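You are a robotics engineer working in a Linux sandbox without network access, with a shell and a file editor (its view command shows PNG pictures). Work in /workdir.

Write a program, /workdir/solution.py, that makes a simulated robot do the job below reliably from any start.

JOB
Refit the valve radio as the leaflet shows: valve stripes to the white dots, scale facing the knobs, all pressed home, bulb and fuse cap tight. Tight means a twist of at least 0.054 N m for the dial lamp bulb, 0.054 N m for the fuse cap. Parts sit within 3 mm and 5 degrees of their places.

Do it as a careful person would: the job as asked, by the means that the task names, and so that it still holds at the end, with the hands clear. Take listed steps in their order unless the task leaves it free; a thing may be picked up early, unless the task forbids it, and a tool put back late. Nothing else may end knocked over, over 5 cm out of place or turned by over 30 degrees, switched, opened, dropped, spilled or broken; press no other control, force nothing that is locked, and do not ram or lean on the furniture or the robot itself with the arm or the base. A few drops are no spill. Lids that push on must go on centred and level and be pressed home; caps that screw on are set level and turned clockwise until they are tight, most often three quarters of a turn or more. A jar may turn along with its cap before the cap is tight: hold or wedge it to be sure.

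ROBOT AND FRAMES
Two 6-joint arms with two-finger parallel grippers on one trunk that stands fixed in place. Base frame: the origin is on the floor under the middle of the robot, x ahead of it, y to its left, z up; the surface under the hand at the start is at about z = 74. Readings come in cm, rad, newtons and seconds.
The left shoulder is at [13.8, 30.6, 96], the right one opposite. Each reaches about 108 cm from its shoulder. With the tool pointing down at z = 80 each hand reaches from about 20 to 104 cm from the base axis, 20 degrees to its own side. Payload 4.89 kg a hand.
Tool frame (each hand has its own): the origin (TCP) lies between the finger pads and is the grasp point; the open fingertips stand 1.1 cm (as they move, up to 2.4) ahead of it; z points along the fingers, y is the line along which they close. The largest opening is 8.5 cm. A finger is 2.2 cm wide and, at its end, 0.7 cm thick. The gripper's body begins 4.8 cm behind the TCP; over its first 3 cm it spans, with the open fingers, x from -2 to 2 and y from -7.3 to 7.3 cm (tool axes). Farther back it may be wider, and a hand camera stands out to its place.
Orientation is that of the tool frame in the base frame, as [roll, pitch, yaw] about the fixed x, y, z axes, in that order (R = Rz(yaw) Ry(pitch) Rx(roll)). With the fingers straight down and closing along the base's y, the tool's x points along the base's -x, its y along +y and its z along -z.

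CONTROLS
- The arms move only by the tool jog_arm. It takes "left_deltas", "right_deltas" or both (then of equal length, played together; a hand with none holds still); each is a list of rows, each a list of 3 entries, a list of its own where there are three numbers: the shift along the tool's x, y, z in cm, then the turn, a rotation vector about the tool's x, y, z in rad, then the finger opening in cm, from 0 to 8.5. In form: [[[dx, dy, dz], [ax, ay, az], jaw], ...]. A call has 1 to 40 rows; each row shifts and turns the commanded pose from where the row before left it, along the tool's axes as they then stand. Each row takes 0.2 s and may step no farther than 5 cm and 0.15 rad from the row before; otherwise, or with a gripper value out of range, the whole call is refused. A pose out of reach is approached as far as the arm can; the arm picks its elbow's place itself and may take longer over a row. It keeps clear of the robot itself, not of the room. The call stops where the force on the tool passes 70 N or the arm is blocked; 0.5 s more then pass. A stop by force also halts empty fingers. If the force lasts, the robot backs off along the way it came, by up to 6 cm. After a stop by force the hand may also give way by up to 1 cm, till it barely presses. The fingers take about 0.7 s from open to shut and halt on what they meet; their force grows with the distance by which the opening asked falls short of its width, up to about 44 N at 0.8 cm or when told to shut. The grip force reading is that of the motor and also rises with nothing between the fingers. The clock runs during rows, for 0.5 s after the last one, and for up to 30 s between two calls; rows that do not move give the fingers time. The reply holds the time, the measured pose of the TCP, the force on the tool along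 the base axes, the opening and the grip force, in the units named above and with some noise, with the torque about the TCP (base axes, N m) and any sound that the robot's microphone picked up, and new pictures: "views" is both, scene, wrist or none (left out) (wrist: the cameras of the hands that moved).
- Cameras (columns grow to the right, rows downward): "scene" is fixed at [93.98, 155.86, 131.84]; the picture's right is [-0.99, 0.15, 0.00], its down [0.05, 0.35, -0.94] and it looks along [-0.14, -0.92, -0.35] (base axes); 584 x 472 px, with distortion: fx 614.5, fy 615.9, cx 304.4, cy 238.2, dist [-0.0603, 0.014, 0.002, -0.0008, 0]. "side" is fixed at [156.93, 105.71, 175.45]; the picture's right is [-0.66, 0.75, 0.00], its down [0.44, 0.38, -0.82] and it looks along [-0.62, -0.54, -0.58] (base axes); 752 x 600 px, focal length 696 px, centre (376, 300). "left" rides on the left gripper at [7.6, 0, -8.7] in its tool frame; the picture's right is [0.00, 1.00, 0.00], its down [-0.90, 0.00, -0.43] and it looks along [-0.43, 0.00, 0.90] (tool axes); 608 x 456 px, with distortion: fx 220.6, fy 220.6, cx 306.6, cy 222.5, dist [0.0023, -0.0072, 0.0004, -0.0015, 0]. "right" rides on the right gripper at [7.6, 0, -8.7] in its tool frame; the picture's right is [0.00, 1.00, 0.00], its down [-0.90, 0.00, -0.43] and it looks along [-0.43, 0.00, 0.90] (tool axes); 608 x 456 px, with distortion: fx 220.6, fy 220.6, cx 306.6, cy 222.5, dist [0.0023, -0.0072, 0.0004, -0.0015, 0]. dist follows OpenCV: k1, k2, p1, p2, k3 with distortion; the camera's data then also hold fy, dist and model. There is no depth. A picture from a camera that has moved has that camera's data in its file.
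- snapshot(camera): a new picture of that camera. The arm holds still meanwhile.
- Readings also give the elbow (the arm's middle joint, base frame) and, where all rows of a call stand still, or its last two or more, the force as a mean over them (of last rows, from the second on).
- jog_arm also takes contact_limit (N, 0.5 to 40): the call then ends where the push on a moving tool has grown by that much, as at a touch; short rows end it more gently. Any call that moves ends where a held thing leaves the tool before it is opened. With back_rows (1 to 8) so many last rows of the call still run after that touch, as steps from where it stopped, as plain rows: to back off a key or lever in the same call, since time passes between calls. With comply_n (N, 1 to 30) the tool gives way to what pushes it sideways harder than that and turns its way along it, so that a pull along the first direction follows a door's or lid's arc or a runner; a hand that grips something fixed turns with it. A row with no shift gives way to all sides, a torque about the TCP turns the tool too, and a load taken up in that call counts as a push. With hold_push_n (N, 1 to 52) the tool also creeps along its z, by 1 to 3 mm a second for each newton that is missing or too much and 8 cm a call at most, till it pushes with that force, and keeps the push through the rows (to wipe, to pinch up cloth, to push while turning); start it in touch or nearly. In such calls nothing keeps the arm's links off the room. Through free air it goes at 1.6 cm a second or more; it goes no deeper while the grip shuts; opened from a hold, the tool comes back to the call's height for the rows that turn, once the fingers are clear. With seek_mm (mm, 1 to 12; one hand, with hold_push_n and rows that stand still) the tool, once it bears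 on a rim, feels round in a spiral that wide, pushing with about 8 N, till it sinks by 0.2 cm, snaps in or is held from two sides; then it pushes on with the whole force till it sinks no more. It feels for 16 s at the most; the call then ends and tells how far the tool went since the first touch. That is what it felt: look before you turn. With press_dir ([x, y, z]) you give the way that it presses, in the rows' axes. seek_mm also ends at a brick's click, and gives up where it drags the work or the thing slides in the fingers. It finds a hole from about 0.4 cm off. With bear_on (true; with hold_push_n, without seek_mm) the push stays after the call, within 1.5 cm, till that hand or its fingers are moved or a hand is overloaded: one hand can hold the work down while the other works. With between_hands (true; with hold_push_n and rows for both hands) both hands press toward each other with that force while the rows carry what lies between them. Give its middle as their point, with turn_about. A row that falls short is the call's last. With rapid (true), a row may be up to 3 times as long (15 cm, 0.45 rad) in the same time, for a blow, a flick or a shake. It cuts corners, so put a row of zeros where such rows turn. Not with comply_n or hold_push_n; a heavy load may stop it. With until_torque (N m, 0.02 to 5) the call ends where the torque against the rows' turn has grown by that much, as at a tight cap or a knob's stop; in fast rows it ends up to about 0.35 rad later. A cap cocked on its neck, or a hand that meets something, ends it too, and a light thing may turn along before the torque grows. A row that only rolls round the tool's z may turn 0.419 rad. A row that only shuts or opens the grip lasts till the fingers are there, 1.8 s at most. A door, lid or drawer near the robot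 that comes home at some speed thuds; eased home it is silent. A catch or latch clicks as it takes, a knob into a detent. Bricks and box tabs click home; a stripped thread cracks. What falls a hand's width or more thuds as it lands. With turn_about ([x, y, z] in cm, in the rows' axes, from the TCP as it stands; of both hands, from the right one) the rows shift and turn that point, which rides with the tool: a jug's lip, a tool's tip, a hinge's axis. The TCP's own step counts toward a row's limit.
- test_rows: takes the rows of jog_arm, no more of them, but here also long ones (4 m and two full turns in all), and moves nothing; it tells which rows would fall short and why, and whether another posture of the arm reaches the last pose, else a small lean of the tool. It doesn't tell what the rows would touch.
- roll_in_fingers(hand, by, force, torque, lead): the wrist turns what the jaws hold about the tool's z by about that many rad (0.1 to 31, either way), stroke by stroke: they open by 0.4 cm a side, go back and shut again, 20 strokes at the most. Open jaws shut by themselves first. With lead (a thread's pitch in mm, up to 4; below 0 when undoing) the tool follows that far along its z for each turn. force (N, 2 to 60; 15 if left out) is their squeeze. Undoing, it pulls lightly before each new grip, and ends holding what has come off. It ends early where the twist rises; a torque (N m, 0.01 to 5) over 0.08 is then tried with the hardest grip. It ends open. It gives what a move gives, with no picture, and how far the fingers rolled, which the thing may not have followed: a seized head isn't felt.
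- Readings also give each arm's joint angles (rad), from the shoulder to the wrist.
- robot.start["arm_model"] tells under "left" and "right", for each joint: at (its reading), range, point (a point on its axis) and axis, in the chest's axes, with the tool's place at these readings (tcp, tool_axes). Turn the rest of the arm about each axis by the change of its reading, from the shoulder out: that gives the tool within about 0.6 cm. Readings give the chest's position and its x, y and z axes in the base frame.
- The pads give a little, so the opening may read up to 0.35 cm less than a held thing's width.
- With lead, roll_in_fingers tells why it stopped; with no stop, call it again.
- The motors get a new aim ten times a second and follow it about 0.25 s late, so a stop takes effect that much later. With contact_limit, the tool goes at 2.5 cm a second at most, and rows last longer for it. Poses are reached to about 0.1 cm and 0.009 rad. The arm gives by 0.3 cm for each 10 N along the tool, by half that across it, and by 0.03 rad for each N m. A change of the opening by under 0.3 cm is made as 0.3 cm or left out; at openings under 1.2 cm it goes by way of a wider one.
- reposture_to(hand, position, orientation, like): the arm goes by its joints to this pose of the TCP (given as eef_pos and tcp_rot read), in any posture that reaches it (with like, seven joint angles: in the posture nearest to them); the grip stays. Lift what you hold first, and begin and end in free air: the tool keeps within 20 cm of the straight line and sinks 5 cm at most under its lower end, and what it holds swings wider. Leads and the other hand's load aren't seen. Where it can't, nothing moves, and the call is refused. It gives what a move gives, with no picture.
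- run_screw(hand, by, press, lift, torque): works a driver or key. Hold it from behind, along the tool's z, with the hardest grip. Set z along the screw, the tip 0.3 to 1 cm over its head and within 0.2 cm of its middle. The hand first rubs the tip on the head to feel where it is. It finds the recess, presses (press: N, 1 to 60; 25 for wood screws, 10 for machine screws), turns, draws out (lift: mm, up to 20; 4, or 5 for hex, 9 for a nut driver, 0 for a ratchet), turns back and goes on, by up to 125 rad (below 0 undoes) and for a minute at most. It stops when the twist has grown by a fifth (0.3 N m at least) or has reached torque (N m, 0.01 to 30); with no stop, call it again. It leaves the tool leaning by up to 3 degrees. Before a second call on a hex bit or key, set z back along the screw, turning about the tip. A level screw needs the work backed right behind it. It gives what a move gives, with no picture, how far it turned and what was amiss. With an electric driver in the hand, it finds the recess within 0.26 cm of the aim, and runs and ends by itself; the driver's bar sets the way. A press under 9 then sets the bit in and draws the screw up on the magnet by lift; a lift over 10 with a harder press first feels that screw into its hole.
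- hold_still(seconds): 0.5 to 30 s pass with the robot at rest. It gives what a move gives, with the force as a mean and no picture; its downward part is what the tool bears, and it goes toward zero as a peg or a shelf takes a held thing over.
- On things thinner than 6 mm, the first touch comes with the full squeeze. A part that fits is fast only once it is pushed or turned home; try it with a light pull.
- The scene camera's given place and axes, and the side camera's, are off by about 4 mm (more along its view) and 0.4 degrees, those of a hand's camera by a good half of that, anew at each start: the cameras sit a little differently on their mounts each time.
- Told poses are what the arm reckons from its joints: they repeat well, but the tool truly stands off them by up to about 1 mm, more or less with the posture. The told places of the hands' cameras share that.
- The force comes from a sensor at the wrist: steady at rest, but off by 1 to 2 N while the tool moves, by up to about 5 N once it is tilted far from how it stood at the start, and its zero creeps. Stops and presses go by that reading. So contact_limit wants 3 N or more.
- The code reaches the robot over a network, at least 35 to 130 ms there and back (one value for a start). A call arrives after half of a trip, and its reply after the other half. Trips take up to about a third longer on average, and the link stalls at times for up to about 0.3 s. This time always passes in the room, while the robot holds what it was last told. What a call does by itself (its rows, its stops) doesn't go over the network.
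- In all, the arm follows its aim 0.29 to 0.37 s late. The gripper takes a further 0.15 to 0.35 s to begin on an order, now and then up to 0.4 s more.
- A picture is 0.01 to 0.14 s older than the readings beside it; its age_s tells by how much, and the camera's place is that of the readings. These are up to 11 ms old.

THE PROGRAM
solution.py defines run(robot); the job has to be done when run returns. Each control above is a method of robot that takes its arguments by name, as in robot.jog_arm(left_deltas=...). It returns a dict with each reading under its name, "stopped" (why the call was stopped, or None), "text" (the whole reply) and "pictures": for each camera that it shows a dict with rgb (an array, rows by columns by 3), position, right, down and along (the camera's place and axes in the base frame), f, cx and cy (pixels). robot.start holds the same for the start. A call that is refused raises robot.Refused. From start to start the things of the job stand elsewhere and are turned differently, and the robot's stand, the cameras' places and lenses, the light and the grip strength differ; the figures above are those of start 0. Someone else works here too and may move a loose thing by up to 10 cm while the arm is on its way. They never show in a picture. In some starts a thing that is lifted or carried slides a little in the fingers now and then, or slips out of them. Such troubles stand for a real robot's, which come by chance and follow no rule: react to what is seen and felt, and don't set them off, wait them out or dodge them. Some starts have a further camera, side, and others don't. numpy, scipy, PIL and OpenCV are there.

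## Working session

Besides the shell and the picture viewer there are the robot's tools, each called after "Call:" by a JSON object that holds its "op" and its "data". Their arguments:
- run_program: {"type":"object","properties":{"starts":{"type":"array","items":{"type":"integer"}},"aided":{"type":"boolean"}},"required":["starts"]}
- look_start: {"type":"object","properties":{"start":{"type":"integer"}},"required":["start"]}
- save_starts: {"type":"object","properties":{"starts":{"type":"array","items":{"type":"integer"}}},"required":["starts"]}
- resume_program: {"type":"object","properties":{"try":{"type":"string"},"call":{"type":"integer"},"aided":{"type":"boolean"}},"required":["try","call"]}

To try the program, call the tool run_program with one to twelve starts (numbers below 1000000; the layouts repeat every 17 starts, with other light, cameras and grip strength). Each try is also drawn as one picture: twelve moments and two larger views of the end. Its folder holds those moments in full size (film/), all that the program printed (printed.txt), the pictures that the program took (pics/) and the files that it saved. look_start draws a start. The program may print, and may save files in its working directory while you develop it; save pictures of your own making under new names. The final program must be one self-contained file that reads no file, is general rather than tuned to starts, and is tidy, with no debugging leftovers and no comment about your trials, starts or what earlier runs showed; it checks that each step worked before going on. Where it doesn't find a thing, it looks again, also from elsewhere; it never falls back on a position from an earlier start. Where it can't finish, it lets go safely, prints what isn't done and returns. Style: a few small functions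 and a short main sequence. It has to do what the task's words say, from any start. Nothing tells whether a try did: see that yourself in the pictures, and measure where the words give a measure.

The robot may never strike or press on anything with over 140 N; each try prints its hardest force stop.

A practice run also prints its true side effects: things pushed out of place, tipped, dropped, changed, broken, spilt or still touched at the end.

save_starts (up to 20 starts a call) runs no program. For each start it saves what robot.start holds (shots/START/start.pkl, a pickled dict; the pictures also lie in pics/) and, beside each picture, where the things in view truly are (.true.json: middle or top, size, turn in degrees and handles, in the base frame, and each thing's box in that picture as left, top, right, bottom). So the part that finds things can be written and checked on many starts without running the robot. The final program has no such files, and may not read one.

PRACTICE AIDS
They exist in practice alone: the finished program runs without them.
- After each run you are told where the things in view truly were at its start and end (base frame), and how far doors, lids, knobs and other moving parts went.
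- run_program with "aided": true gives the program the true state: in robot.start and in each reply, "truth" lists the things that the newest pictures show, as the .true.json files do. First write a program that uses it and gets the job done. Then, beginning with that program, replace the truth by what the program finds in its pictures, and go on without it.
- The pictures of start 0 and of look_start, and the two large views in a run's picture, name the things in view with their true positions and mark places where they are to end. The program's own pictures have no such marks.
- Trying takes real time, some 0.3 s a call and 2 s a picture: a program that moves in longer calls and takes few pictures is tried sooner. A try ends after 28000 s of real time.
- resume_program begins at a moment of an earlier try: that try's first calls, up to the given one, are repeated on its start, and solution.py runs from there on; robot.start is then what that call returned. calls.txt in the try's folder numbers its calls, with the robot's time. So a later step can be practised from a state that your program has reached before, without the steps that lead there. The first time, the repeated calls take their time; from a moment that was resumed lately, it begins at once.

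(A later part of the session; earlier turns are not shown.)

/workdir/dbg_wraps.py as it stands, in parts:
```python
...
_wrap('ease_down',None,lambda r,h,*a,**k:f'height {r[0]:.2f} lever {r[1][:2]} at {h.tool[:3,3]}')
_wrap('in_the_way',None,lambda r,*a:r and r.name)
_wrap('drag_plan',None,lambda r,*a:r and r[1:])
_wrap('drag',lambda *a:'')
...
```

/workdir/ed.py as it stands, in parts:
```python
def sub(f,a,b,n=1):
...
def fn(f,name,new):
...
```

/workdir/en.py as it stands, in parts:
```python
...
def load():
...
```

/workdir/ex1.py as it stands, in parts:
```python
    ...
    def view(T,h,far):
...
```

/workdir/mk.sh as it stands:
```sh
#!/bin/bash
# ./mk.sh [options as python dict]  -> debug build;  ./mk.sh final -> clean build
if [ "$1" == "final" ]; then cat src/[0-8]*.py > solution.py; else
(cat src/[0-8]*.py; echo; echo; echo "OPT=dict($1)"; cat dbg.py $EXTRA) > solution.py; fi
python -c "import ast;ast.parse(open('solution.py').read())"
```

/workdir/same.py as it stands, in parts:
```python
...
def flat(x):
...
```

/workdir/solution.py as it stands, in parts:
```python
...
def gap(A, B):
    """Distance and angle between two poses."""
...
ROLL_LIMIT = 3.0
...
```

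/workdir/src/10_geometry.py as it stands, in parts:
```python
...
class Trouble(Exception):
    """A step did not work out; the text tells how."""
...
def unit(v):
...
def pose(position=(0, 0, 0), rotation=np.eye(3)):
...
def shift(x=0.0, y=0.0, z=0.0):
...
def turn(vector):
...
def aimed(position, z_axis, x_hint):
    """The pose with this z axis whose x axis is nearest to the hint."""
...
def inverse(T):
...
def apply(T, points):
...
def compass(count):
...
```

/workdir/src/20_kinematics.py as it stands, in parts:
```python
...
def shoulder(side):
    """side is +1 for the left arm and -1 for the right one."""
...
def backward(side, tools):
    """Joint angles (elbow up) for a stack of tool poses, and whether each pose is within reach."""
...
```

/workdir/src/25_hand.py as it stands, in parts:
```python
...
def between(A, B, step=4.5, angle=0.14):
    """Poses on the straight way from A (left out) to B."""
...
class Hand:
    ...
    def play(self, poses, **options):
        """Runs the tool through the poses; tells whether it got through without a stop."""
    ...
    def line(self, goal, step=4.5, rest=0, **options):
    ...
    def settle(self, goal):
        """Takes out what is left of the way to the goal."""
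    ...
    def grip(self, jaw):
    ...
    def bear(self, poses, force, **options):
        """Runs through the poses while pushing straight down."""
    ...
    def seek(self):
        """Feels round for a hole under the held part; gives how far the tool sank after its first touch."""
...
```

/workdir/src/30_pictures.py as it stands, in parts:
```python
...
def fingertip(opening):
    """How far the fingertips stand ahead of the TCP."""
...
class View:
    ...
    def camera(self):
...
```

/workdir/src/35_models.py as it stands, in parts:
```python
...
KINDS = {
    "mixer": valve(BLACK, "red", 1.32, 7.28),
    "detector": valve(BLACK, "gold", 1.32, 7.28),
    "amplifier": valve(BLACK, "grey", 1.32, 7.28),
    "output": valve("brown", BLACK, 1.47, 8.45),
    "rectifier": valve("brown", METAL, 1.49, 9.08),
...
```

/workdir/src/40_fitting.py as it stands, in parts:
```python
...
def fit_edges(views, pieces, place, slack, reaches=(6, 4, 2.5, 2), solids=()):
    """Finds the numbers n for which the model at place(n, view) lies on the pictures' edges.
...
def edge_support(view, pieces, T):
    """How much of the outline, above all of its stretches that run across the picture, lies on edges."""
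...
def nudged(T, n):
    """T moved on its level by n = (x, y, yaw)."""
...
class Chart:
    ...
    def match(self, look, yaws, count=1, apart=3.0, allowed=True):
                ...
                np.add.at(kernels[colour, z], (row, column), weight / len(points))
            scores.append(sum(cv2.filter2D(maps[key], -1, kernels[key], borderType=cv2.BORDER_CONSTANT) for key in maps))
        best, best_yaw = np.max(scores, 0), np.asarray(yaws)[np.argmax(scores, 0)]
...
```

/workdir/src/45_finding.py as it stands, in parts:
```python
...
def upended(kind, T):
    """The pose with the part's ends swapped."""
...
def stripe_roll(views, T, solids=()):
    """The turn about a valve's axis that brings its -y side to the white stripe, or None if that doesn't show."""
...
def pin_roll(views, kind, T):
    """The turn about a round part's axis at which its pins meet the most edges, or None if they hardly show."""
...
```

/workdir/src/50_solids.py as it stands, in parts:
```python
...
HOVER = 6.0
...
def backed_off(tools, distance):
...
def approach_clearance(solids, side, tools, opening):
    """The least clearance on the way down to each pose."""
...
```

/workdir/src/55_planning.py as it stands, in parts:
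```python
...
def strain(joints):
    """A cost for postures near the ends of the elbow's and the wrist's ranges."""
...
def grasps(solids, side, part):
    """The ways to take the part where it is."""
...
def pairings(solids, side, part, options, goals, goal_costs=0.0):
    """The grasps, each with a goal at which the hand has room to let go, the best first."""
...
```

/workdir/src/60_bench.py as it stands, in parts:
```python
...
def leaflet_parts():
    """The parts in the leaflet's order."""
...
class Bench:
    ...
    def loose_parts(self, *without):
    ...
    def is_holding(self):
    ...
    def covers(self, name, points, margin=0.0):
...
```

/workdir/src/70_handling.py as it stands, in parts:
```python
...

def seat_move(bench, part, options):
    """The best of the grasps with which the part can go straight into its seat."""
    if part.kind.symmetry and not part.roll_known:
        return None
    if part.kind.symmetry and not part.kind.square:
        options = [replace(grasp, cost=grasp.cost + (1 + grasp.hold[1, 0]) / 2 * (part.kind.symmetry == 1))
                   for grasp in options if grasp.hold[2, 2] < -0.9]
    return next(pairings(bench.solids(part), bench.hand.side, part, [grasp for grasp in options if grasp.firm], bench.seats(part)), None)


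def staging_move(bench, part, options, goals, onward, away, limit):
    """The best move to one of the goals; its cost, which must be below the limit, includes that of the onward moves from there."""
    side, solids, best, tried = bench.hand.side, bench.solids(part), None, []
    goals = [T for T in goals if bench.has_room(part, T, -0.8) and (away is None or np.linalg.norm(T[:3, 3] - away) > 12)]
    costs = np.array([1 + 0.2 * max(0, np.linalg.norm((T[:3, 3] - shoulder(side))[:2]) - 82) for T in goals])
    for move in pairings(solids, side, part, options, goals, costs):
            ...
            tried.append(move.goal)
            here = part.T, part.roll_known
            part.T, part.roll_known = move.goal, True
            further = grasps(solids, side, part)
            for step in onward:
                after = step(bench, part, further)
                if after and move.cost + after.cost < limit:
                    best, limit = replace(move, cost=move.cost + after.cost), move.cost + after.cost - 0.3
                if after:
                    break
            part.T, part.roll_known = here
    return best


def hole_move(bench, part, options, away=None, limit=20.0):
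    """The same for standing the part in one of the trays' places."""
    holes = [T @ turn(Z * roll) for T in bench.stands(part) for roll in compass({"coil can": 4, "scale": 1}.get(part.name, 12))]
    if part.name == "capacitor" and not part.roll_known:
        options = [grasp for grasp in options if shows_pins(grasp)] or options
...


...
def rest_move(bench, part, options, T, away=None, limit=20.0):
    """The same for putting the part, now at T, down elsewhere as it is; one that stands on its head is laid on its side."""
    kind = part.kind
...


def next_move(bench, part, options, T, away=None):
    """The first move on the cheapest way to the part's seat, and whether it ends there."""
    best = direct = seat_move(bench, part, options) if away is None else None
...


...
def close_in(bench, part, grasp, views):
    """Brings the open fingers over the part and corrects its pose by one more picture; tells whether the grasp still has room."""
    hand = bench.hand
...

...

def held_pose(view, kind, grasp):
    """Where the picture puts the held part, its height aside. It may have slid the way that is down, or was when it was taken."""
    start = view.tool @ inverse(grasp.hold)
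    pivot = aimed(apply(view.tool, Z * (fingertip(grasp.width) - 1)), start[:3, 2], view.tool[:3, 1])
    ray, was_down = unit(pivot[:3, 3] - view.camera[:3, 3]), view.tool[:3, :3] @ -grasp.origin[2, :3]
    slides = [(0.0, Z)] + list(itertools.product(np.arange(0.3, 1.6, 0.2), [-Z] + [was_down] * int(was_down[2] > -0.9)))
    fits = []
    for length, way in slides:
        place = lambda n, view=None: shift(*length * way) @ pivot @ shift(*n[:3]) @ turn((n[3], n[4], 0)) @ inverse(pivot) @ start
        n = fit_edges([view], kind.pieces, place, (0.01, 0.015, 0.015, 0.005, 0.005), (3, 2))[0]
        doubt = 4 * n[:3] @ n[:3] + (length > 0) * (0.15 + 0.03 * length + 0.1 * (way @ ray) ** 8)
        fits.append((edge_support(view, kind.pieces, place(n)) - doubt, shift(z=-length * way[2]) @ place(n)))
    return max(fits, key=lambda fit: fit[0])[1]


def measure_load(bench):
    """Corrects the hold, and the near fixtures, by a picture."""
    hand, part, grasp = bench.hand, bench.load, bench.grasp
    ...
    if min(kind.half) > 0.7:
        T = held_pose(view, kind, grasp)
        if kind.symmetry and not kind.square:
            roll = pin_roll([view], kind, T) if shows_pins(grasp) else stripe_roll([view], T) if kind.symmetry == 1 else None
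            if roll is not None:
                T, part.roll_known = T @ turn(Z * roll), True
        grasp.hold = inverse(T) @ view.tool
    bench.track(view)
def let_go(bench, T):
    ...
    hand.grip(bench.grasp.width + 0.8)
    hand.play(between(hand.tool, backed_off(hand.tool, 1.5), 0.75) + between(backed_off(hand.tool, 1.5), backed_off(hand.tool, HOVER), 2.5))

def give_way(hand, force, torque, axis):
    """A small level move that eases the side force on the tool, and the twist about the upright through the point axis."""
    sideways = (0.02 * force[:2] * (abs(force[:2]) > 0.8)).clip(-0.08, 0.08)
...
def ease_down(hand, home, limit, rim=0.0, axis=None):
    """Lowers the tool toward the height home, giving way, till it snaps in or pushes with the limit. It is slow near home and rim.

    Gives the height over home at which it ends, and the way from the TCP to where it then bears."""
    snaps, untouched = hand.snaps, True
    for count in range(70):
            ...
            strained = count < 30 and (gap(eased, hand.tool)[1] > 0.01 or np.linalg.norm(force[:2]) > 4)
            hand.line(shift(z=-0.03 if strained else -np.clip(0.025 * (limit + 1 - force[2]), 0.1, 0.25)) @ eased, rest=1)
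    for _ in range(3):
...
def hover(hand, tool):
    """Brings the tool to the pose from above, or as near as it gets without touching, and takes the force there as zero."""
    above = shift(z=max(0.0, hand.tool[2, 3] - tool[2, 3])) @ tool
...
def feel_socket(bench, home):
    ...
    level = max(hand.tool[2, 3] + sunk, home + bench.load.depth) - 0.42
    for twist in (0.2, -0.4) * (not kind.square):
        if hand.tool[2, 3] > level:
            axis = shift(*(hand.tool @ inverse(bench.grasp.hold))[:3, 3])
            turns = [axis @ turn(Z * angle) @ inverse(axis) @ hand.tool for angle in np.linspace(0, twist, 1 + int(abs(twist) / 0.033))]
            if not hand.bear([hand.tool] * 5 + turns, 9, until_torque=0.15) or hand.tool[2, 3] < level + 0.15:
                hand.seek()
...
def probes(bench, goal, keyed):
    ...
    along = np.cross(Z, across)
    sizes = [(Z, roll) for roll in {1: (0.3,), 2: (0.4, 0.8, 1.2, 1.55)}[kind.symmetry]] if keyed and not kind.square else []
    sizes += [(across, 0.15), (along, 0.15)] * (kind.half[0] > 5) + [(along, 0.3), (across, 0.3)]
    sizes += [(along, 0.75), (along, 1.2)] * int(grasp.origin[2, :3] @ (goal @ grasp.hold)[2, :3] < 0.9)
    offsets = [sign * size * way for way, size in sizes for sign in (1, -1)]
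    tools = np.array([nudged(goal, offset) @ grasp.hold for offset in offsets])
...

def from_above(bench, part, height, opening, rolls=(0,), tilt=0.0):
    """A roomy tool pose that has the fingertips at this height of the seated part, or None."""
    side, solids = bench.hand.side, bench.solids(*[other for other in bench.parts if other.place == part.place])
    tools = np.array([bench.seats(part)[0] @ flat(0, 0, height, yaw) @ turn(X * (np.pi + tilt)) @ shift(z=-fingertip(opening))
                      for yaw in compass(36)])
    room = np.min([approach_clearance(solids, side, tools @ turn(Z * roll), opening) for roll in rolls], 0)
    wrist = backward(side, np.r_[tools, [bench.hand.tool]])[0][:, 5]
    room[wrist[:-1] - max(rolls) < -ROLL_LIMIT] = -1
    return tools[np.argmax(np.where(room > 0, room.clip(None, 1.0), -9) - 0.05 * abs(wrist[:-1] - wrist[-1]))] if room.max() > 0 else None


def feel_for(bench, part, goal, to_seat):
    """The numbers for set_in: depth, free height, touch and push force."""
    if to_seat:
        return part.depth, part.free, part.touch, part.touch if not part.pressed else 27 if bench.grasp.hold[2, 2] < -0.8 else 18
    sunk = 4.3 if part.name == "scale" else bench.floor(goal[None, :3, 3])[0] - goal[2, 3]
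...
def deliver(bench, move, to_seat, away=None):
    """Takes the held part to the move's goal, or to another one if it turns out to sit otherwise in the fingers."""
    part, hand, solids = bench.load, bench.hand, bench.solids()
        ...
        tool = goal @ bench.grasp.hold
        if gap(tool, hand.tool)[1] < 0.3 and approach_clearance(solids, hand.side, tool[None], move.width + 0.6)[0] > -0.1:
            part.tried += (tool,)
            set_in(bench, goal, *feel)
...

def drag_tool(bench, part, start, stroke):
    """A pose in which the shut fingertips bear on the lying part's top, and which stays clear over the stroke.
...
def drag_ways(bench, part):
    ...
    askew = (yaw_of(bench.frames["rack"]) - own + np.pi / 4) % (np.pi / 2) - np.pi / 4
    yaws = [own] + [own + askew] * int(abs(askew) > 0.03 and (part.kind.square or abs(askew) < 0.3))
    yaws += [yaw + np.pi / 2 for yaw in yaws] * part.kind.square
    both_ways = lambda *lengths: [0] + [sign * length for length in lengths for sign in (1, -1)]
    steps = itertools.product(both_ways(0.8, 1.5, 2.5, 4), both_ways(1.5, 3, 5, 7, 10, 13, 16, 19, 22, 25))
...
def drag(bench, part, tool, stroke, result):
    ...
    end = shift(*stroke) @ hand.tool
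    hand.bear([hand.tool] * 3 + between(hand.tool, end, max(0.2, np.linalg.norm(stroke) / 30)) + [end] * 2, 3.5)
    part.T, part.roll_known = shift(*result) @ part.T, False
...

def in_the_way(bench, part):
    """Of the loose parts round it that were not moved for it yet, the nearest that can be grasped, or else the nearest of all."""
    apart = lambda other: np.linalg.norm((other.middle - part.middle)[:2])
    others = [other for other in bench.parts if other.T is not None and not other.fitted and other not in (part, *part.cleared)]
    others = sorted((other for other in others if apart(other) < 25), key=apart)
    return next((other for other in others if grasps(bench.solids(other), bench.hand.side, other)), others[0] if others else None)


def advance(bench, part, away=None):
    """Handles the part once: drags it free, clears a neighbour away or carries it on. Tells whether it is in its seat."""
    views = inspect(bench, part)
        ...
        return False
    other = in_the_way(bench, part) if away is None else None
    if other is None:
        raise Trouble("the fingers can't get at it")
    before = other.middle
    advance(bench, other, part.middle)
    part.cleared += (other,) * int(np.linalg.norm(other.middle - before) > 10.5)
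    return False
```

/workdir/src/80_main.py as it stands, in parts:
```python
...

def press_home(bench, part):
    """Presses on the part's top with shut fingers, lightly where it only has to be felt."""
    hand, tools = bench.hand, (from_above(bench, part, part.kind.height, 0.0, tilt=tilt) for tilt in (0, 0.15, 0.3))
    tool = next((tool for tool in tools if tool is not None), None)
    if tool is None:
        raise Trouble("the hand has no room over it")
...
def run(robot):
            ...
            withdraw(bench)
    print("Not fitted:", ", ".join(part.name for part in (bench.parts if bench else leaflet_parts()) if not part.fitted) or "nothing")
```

```bash
cd /workdir && cat > e5.py <<'EOF'
from ed import *
sub('40','''            scores.append(sum(cv2.filter2D(maps[key], -1, kernels[key], borderType=cv2.BORDER_CONSTANT) for key in maps))''',
'''            scores.append(sum(cv2.filter2D(maps[key], -1, kernel, borderType=cv2.BORDER_CONSTANT)
                              for key, kernel in kernels.items()))''')
fn('70','seat_move','''
def seat_move(bench, part, options):
    """The best of the grasps with which the part can go straight into its seat."""
    kind = part.kind
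    if kind.symmetry and not part.roll_known:
        return None
    options = [grasp for grasp in options if grasp.firm]
    if kind.symmetry and not kind.square:
        stripe_hidden = lambda grasp: (1 + grasp.hold[1, 0]) / 2 if kind.symmetry == 1 else 0.0
        options = [replace(grasp, cost=grasp.cost + stripe_hidden(grasp))
                   for grasp in options if grasp.hold[2, 2] < -0.9]
    return next(pairings(bench.solids(part), bench.hand.side, part, options, bench.seats(part)), None)
''')
sub('70','''    """The best move to one of the goals; its cost, which must be below the limit, includes that of the onward moves from there."""''',
'''    """The best move to one of the goals. Its cost includes that of the onward moves, and must be below the limit."""''')
sub('70','''    goals = [T for T in goals if bench.has_room(part, T, -0.8) and (away is None or np.linalg.norm(T[:3, 3] - away) > 12)]
''','''    goals = [T for T in goals if away is None or np.linalg.norm(T[:3, 3] - away) > 12]
    goals = [T for T in goals if bench.has_room(part, T, -0.8)]
''')
sub('70','''            here = part.T, part.roll_known
            part.T, part.roll_known = move.goal, True
            further = grasps(solids, side, part)
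            for step in onward:
                after = step(bench, part, further)
                if after and move.cost + after.cost < limit:
                    best, limit = replace(move, cost=move.cost + after.cost), move.cost + after.cost - 0.3
                if after:
                    break
            part.T, part.roll_known = here
''','''            here = part.T, part.roll_known
            part.T, part.roll_known = move.goal, True
            further = grasps(solids, side, part)
            after = next(filter(None, (step(bench, part, further) for step in onward)), None)
            part.T, part.roll_known = here
            if after and move.cost + after.cost < limit:
                best, limit = replace(move, cost=move.cost + after.cost), move.cost + after.cost - 0.3
''')
sub('70','''    """The same for standing the part in one of the trays' places."""
    holes = [T @ turn(Z * roll) for T in bench.stands(part) for roll in compass({"coil can": 4, "scale": 1}.get(part.name, 12))]
''','''    """The same for standing the part in the rack or on the tray."""
    yaws = compass({"coil can": 4, "scale": 1}.get(part.name, 12))
    holes = [T @ turn(Z * yaw) for T in bench.stands(part) for yaw in yaws]
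''')
sub('70','''    """The same for putting the part, now at T, down elsewhere as it is; one that stands on its head is laid on its side."""''',
'''    """The same for putting the part, now at T, down elsewhere as it is. One on its head is laid on its side."""''')
sub('70','''    """The first move on the cheapest way to the part's seat, and whether it ends there."""''',
'''    """The first move on the cheapest way to the part's seat, or away from that point, and whether it ends seated."""''')
sub('70','''    """Brings the open fingers over the part and corrects its pose by one more picture; tells whether the grasp still has room."""''',
'''    """Brings the open fingers over the part and looks once more; tells whether the grasp still has room."""''')
fn('70','pick','''
def take_hold(bench, part, grasp):
    """Comes down on the part gently and shuts the fingers; gives the tool's pose."""
    hand, tool = bench.hand, part.T @ grasp.hold
    part.tried += (tool,)
    hand.line(backed_off(tool, HOVER - 1), rest=1)
    hand.settle(backed_off(tool, HOVER - 1))
    near = backed_off(tool, 1.5)
    if hand.play(between(hand.tool, near, 0.5) + between(near, tool, 0.25), contact_limit=6):
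        hand.settle(tool)
    short = gap(hand.tool, tool)[0]
    if short < 0.35:
        hand.grip(grasp.width - 1.2)
        if abs(hand.opening - grasp.width) <= min(0.5, 0.7 * grasp.width):
            return backed_off(tool, short) if short > 0.1 else tool
    hand.grip(grasp.width + 2 * grasp.slack)
    bench.mirages.append((part.name, part.T))
    raise Trouble("the fingers did not close on it" if short < 0.35 else "the fingers met something on their way down")


def pick(bench, part, grasp):
    """Lifts the part; tells whether it came free."""
    hand, tool = bench.hand, take_hold(bench, part, grasp)
    bench.load, bench.grasp = part, replace(grasp, width=hand.opening, hold=inverse(part.T) @ tool, origin=tool)
    here, part.T = part.T, None
    if not hand.line(shift(z=1.6) @ tool, 0.3, contact_limit=10) and bench.is_holding():
        hand.line(tool, 0.3, contact_limit=6)
        let_go(bench, here)
        return False
    check_load(bench)
    hand.line(shift(z=HOVER) @ tool, 2.0)
    check_load(bench)
    return True
''')
fn('70','held_pose','''
def held_pose(view, kind, grasp):
    """Where the picture puts the held part, its height aside.

    It may have slid in the fingers, the way that is down now or that was down when it was taken."""
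    start = view.tool @ inverse(grasp.hold)
    pivot = aimed(apply(view.tool, Z * (fingertip(grasp.width) - 1)), start[:3, 2], view.tool[:3, 1])
    ray, was_down = unit(pivot[:3, 3] - view.camera[:3, 3]), view.tool[:3, :3] @ -grasp.origin[2, :3]
    ways, fits = [-Z, was_down] if was_down[2] > -0.9 else [-Z], []
    for length, way in [(0.0, Z), *itertools.product(np.arange(0.3, 1.6, 0.2), ways)]:
        slid = shift(*length * way) @ pivot
        place = lambda n, view=None: slid @ shift(*n[:3]) @ turn((n[3], n[4], 0)) @ inverse(pivot) @ start
        n = fit_edges([view], kind.pieces, place, (0.01, 0.015, 0.015, 0.005, 0.005), (3, 2))[0]
        doubt = 4 * n[:3] @ n[:3] + (length > 0) * (0.15 + 0.03 * length + 0.1 * (way @ ray) ** 8)
        fits.append((edge_support(view, kind.pieces, place(n)) - doubt, shift(z=-length * way[2]) @ place(n)))
    return max(fits, key=lambda fit: fit[0])[1]
''')
sub('70','''        T = held_pose(view, kind, grasp)
        if kind.symmetry and not kind.square:
            roll = pin_roll([view], kind, T) if shows_pins(grasp) else stripe_roll([view], T) if kind.symmetry == 1 else None
            if roll is not None:
                T, part.roll_known = T @ turn(Z * roll), True
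''','''        T, roll = held_pose(view, kind, grasp), None
        if kind.symmetry and not kind.square and shows_pins(grasp):
            roll = pin_roll([view], kind, T)
        elif kind.symmetry == 1:
            roll = stripe_roll([view], T)
        if roll is not None:
            T, part.roll_known = T @ turn(Z * roll), True
''')
sub('70','''    hand.play(between(hand.tool, backed_off(hand.tool, 1.5), 0.75) + between(backed_off(hand.tool, 1.5), backed_off(hand.tool, HOVER), 2.5))''',
'''    near = backed_off(hand.tool, 1.5)
    hand.play(between(hand.tool, near, 0.75) + between(near, backed_off(hand.tool, HOVER), 2.5))''')
sub('70','''"""A small level move that eases the side force on the tool, and the twist about the upright through the point axis."""''',
'''"""A small level move that eases the side force on the tool, and any twist about the upright through axis."""''')
sub('70','''    """Lowers the tool toward the height home, giving way, till it snaps in or pushes with the limit. It is slow near home and rim.

    Gives the height over home at which it ends, and the way from the TCP to where it then bears."""''',
'''    """Lowers the tool toward the height home, giving way, till it snaps in or pushes with the limit.

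    It is slow near home, and at the height rim over home. Gives the height over home at which it ends, and the way
    from the TCP to where it then bears."""''')
sub('70','''            hand.line(shift(z=-0.03 if strained else -np.clip(0.025 * (limit + 1 - force[2]), 0.1, 0.25)) @ eased, rest=1)''',
'''            step = 0.03 if strained else np.clip(0.025 * (limit + 1 - force[2]), 0.1, 0.25)
            hand.line(shift(z=-step) @ eased, rest=1)''')
sub('70','''"""Brings the tool to the pose from above, or as near as it gets without touching, and takes the force there as zero."""''',
'''"""Brings the tool to the pose from above, or as near as it gets without touching, and zeroes the force there."""''')
sub('70','''    for twist in (0.2, -0.4) * (not kind.square):''','''    for twist in () if kind.square else (0.2, -0.4):''')
sub('70','''            turns = [axis @ turn(Z * angle) @ inverse(axis) @ hand.tool for angle in np.linspace(0, twist, 1 + int(abs(twist) / 0.033))]
''','''            angles = np.linspace(0, twist, 1 + int(abs(twist) / 0.033))
            turns = [axis @ turn(Z * angle) @ inverse(axis) @ hand.tool for angle in angles]
''')
sub('70','''    sizes = [(Z, roll) for roll in {1: (0.3,), 2: (0.4, 0.8, 1.2, 1.55)}[kind.symmetry]] if keyed and not kind.square else []
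    sizes += [(across, 0.15), (along, 0.15)] * (kind.half[0] > 5) + [(along, 0.3), (across, 0.3)]
    sizes += [(along, 0.75), (along, 1.2)] * int(grasp.origin[2, :3] @ (goal @ grasp.hold)[2, :3] < 0.9)
''','''    sizes = [(along, 0.3), (across, 0.3)]
    if keyed and not kind.square:
        sizes = [(Z, roll) for roll in ((0.3,) if kind.symmetry == 1 else (0.4, 0.8, 1.2, 1.55))] + sizes
    if kind is KINDS["scale"]:
        sizes = [(across, 0.15), (along, 0.15)] + sizes
    if grasp.origin[2, :3] @ (goal @ grasp.hold)[2, :3] < 0.9:
        sizes += [(along, 0.75), (along, 1.2)]
''')
fn('70','set_in','''
def feel_plain(hand, kind, home, depth, touch):
    """Lowers a part that has no pins to find; tells whether it went in, and where it bears if it didn't."""
    snaps = hand.snaps
    height, lever = ease_down(hand, home, touch, depth)
    if -0.6 < height < depth - 0.45 or not depth or hand.snaps > snaps:
        return True, lever
    if height > 0 and kind is not KINDS["scale"]:
        hand.seek()
        return "sank" in hand.stopped and hand.tool[2, 3] > home - 0.6, lever
    return False, lever


def set_in(bench, goal, depth, free, touch, push):
    """Feels the held part into the place at goal, where a miss would stop it depth higher, and pushes it down.

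    It may sit lower in the fingers than is known. The scale tries away from an end that is caught."""
    hand, kind, hold = bench.hand, bench.load.kind, bench.grasp.hold
    keyed = len(kind.pins) > 1 and bench.covers("deck", goal[:3, 3])
    home, offset, around = (goal @ hold)[2, 3], np.zeros(3), probes(bench, goal, keyed)
    for _ in range(len(around) + 4):
        hover(hand, shift(z=free) @ nudged(goal, offset) @ hold)
        is_in, lever = (feel_socket(bench, home), None) if keyed else feel_plain(hand, kind, home, depth, touch)
        check_load(bench)
        if is_in:
            ease_down(hand, home, push, axis=(hand.tool @ inverse(hold))[:3, 3] if keyed else None)
            return
        free = max(free, hand.tool[2, 3] - home + 0.4)
        hand.line(shift(z=home + free - hand.tool[2, 3]) @ hand.tool, 0.5)
        if kind is KINDS["scale"] and abs(lever @ goal[:3, 0]) > 5:
            offset = offset - 0.14 * np.sign(lever @ goal[:3, 0]) * goal[:3, 0]
        elif around:
            offset = around.pop(0)
        else:
            break
    if bench.load.may_be_upended:
        bench.grasp.hold = upended(kind, np.eye(4)) @ hold
    raise Trouble("it did not go in")
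''')
fn('70','from_above','')
sub('80','''def press_home(''','''def from_above(bench, part, height, opening, rolls=(0,), tilt=0.0):
    """A roomy tool pose that has the fingertips at this height of the seated part, or None."""
    side, solids = bench.hand.side, bench.solids(*[other for other in bench.parts if other.place == part.place])
    lean = turn(X * (np.pi + tilt)) @ shift(z=-fingertip(opening))
    tools = bench.seats(part)[0] @ np.array([flat(0, 0, height, yaw) for yaw in compass(36)]) @ lean
    room = np.min([approach_clearance(solids, side, tools @ turn(Z * roll), opening) for roll in rolls], 0)
    wrist = backward(side, np.r_[tools, [bench.hand.tool]])[0][:, 5]
    room[wrist[:-1] - max(rolls) < -ROLL_LIMIT] = -1
    merit = np.where(room > 0, room.clip(None, 1.0), -9) - 0.05 * abs(wrist[:-1] - wrist[-1])
    return tools[merit.argmax()] if room.max() > 0 else None


def press_home(''')
sub('70','''        return part.depth, part.free, part.touch, part.touch if not part.pressed else 27 if bench.grasp.hold[2, 2] < -0.8 else 18''',
'''        push = 27 if bench.grasp.hold[2, 2] < -0.8 else 18
        return part.depth, part.free, part.touch, push if part.pressed else part.touch''')
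sub('70','''"""Takes the held part to the move's goal, or to another one if it turns out to sit otherwise in the fingers."""''',
'''"""Takes the held part to the move's goal, or to another if it turns out to sit otherwise in the fingers."""''')
sub('70','''        if gap(tool, hand.tool)[1] < 0.3 and approach_clearance(solids, hand.side, tool[None], move.width + 0.6)[0] > -0.1:
''','''        room = approach_clearance(solids, hand.side, tool[None], move.width + 0.6)[0]
        if gap(tool, hand.tool)[1] < 0.3 and room > -0.1:
''')
fn('70','drag_tool','''
def drag_spots(bench, part, start, stroke):
    """Where the fingertips may bear on the lying part's top, each with the tilts and the count of yaws to try there.

    Where the part's middle is out of reach, its end nearest to the shoulder will do."""
    kind, origin = part.kind, shoulder(bench.hand.side)
    low, high = kind.bands[0][1:] if kind.bands else (0, kind.height)
    points = apply(start, np.outer([(low + high) / 2 + 0.4 * (len(kind.bands) > 1), low + 0.7, high - 0.7], Z))
    points[:, 2] = 2 * points[:, 2] - bench.floor(points[0])
    if not kind.square and abs(unit(stroke) @ start[:3, 2]) < 0.5:
        points = points[:1] - unit(stroke) * min(0.5, np.linalg.norm(stroke) / 4)
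    inward = 0.7 * kind.square * unit((origin - points[0]) * (1, 1, 0))
    nearest = min(points, key=lambda point: np.linalg.norm(point - origin))
    return [(points[0], (0, 15, 30, 45), 24), (points[0] + inward, range(20, 62, 2), 96),
            (nearest + inward, range(30, 70, 2), 96)]


def drag_tool(bench, part, start, stroke):
    """A pose in which the shut fingertips bear on the part at start, and which stays clear over the stroke."""
    side, solids = bench.hand.side, bench.solids(part)
    for spot, tilts, yaws in drag_spots(bench, part, start, stroke):
        leans = [turn(Y * -np.radians(tilt)) @ turn(X * np.pi) @ shift(1.1 * (tilt > 0), 0, -fingertip(0))
                 @ turn(Z * camera) for tilt in tilts for camera in (0, np.pi)]
        tools = (np.array([flat(*spot, yaw) for yaw in compass(yaws)])[:, None] @ leans).reshape(-1, 4, 4)
        for share in (0, 0.5, 1):
            tools = tools[approach_clearance(solids, side, shift(*stroke * share - 0.15 * Z) @ tools, 0.0) > 0]
        if len(tools):
            room = np.minimum(*(approach_clearance(solids, side, at @ tools, 0.0) for at in (shift(), shift(*stroke))))
            costs = (np.arccos(-tools[:, 2, 2].clip(-1, 1)) + 0.3 * abs(tools[:, :3, 1] @ start[:3, 2])
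                     + 2 * (0.5 - room).clip(0) + strain(backward(side, tools)[0]) / 3)
            return tools[costs.argmin()]
    return None
''')
sub('70','''    yaws = [own] + [own + askew] * int(abs(askew) > 0.03 and (part.kind.square or abs(askew) < 0.3))
    yaws += [yaw + np.pi / 2 for yaw in yaws] * part.kind.square
''','''    yaws = [own, own + askew] if abs(askew) > 0.03 and (part.kind.square or abs(askew) < 0.3) else [own]
    if part.kind.square:
        yaws += [yaw + np.pi / 2 for yaw in yaws]
''')
fn('70','drag_plan','''
def drag_stroke(part, leg, longest=10.0):
    """The tool's stroke and the part's shift for the beginning of a leg. A part that rolls goes half as far."""
    gearing = 1 if part.kind.square or abs(unit(leg) @ part.T[:3, 2]) > 0.5 else 2
    result = leg * min(1, (longest if gearing == 1 else 1.6) / np.linalg.norm(leg))
    return gearing * result, result


def drag_plan(bench, part):
    """The tool's pose, its stroke and the part's shift for the first leg of the shortest drag that frees the part.

    Where the hand has no room for any whole leg, the beginning of one will do."""
    solids, moved, begun = bench.solids(part), lambda offset: shift(*offset) @ part.T, None
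    has_room = functools.cache(lambda *offset: bench.has_room(part, moved(offset), 0.3))
    is_free = functools.cache(lambda *offset: any(
        grasp.slack > 0.3 for grasp in grasps(solids, bench.hand.side, replace(part, T=moved(offset)))))
    tool_for = functools.cache(lambda stop, stroke: drag_tool(bench, part, moved(stop), np.array(stroke)))

    def plan(stop, leg, *longest):
        stroke, result = drag_stroke(part, leg, *longest)
        tool = tool_for(tuple(stop), tuple(stroke))
        return None if tool is None else (tool, stroke, result)

    for legs in drag_ways(bench, part):
        stops = np.cumsum([0 * Z] + legs, 0)
        way = [T[:3, 3].round(1) for A, B in zip(stops, stops[1:]) for T in between(shift(*A), shift(*B), 1.5)]
        if bench.on_table(part.middle + stops[-1]) and all(has_room(*offset) for offset in way) and is_free(*way[-1]):
            if all(map(plan, stops, legs)):
                return plan(stops[0], legs[0])
            if not begun and len(legs) == 1:
                begun = plan(stops[0], legs[0], 1.5)
    return begun
''')
sub('70','''    hand.bear([hand.tool] * 3 + between(hand.tool, end, max(0.2, np.linalg.norm(stroke) / 30)) + [end] * 2, 3.5)''',
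'''    way = between(hand.tool, end, max(0.2, np.linalg.norm(stroke) / 30))
    hand.bear([hand.tool] * 3 + way + [end] * 2, 3.5)''')
fn('70','in_the_way','''
def in_the_way(bench, part):
    """Of the loose parts round it not yet moved for it, the nearest that can be grasped, or else the nearest."""
    apart = lambda other: np.linalg.norm((other.middle - part.middle)[:2])
    others = sorted((other for other in bench.loose_parts(part, *part.cleared) if apart(other) < 25), key=apart)
    if not others:
        raise Trouble("the fingers can't get at it")
    return next((other for other in others if grasps(bench.solids(other), bench.hand.side, other)), others[0])
''')
sub('70','''"""Handles the part once: drags it free, clears a neighbour away or carries it on. Tells whether it is in its seat."""''',
'''"""Handles the part once: carries it on, drags it free or clears a neighbour away. Tells whether it is seated."""''')
sub('70','''    other = in_the_way(bench, part) if away is None else None
    if other is None:
        raise Trouble("the fingers can't get at it")
    before = other.middle
    advance(bench, other, part.middle)
    part.cleared += (other,) * int(np.linalg.norm(other.middle - before) > 10.5)
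''','''    if away is not None:
        raise Trouble("the fingers can't get at what is in its way")
    other = in_the_way(bench, part)
    before = other.middle
    advance(bench, other, part.middle)
    if np.linalg.norm(other.middle - before) > 10.5:
        part.cleared += (other,)
''')
# ---- 80
sub('80','''    hand, tools = bench.hand, (from_above(bench, part, part.kind.height, 0.0, tilt=tilt) for tilt in (0, 0.15, 0.3))
    tool = next((tool for tool in tools if tool is not None), None)
''','''    tools = (from_above(bench, part, part.kind.height, 0.0, tilt=tilt) for tilt in (0, 0.15, 0.3))
    hand, tool = bench.hand, next((tool for tool in tools if tool is not None), None)
''')
sub('80','''    print("Not fitted:", ", ".join(part.name for part in (bench.parts if bench else leaflet_parts()) if not part.fitted) or "nothing")''',
'''    left = [part.name for part in (bench.parts if bench else leaflet_parts()) if not part.fitted]
    print(f"Not fitted: {', '.join(left)}." if left else "All parts are fitted.")''')
EOF
python e5.py && grep -n '.\{121,\}' src/[1-8]*.py; grep -n -B2 "^def end_holds\|^def hold_choices" src/55_planning.py; export OMP_NUM_THREADS=1; (timeout 570 python same.py 35 105 103 2>&1 | tail -8 | cut -c1-200) & (timeout 570 python same.py 35 107 109 2>&1 | tail -8| cut -c1-200); wait
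```

```text
53-
54-
55:def hold_choices(kind, width):
--
86-
87-@functools.lru_cache(None)
88:def end_holds(kind):
capacitor: the arm was stopped on its way (stopped in row 1 (left hand): the held thing left the tool; the commanded pose is now the measured one)
bulb: the arm was stopped on its way (stopped in row 9 (left hand): the held thing left the tool; the commanded pose is now the measured one)
fuse: it slipped out of the fingers
All parts are fitted.
105 same 1441 1441 181
All parts are fitted.
103 same 1335 1335 113
coil can: it slipped out of the fingers
knob: the fingers did not close on it
All parts are fitted.
107 same 1534 1534 165
detector: the fingers did not close on it
detector: it slipped out of the fingers
All parts are fitted.
109 same 1478 1478 170
```

```bash
cd /workdir && ./mk.sh final && cp -r src bak/src_036 && cp solution.py bak/solution_036.py && wc solution.py && grep -n "open(\|truth\|pickle\|OPT" solution.py
```

```text
  2282  14924 113821 solution.py
```

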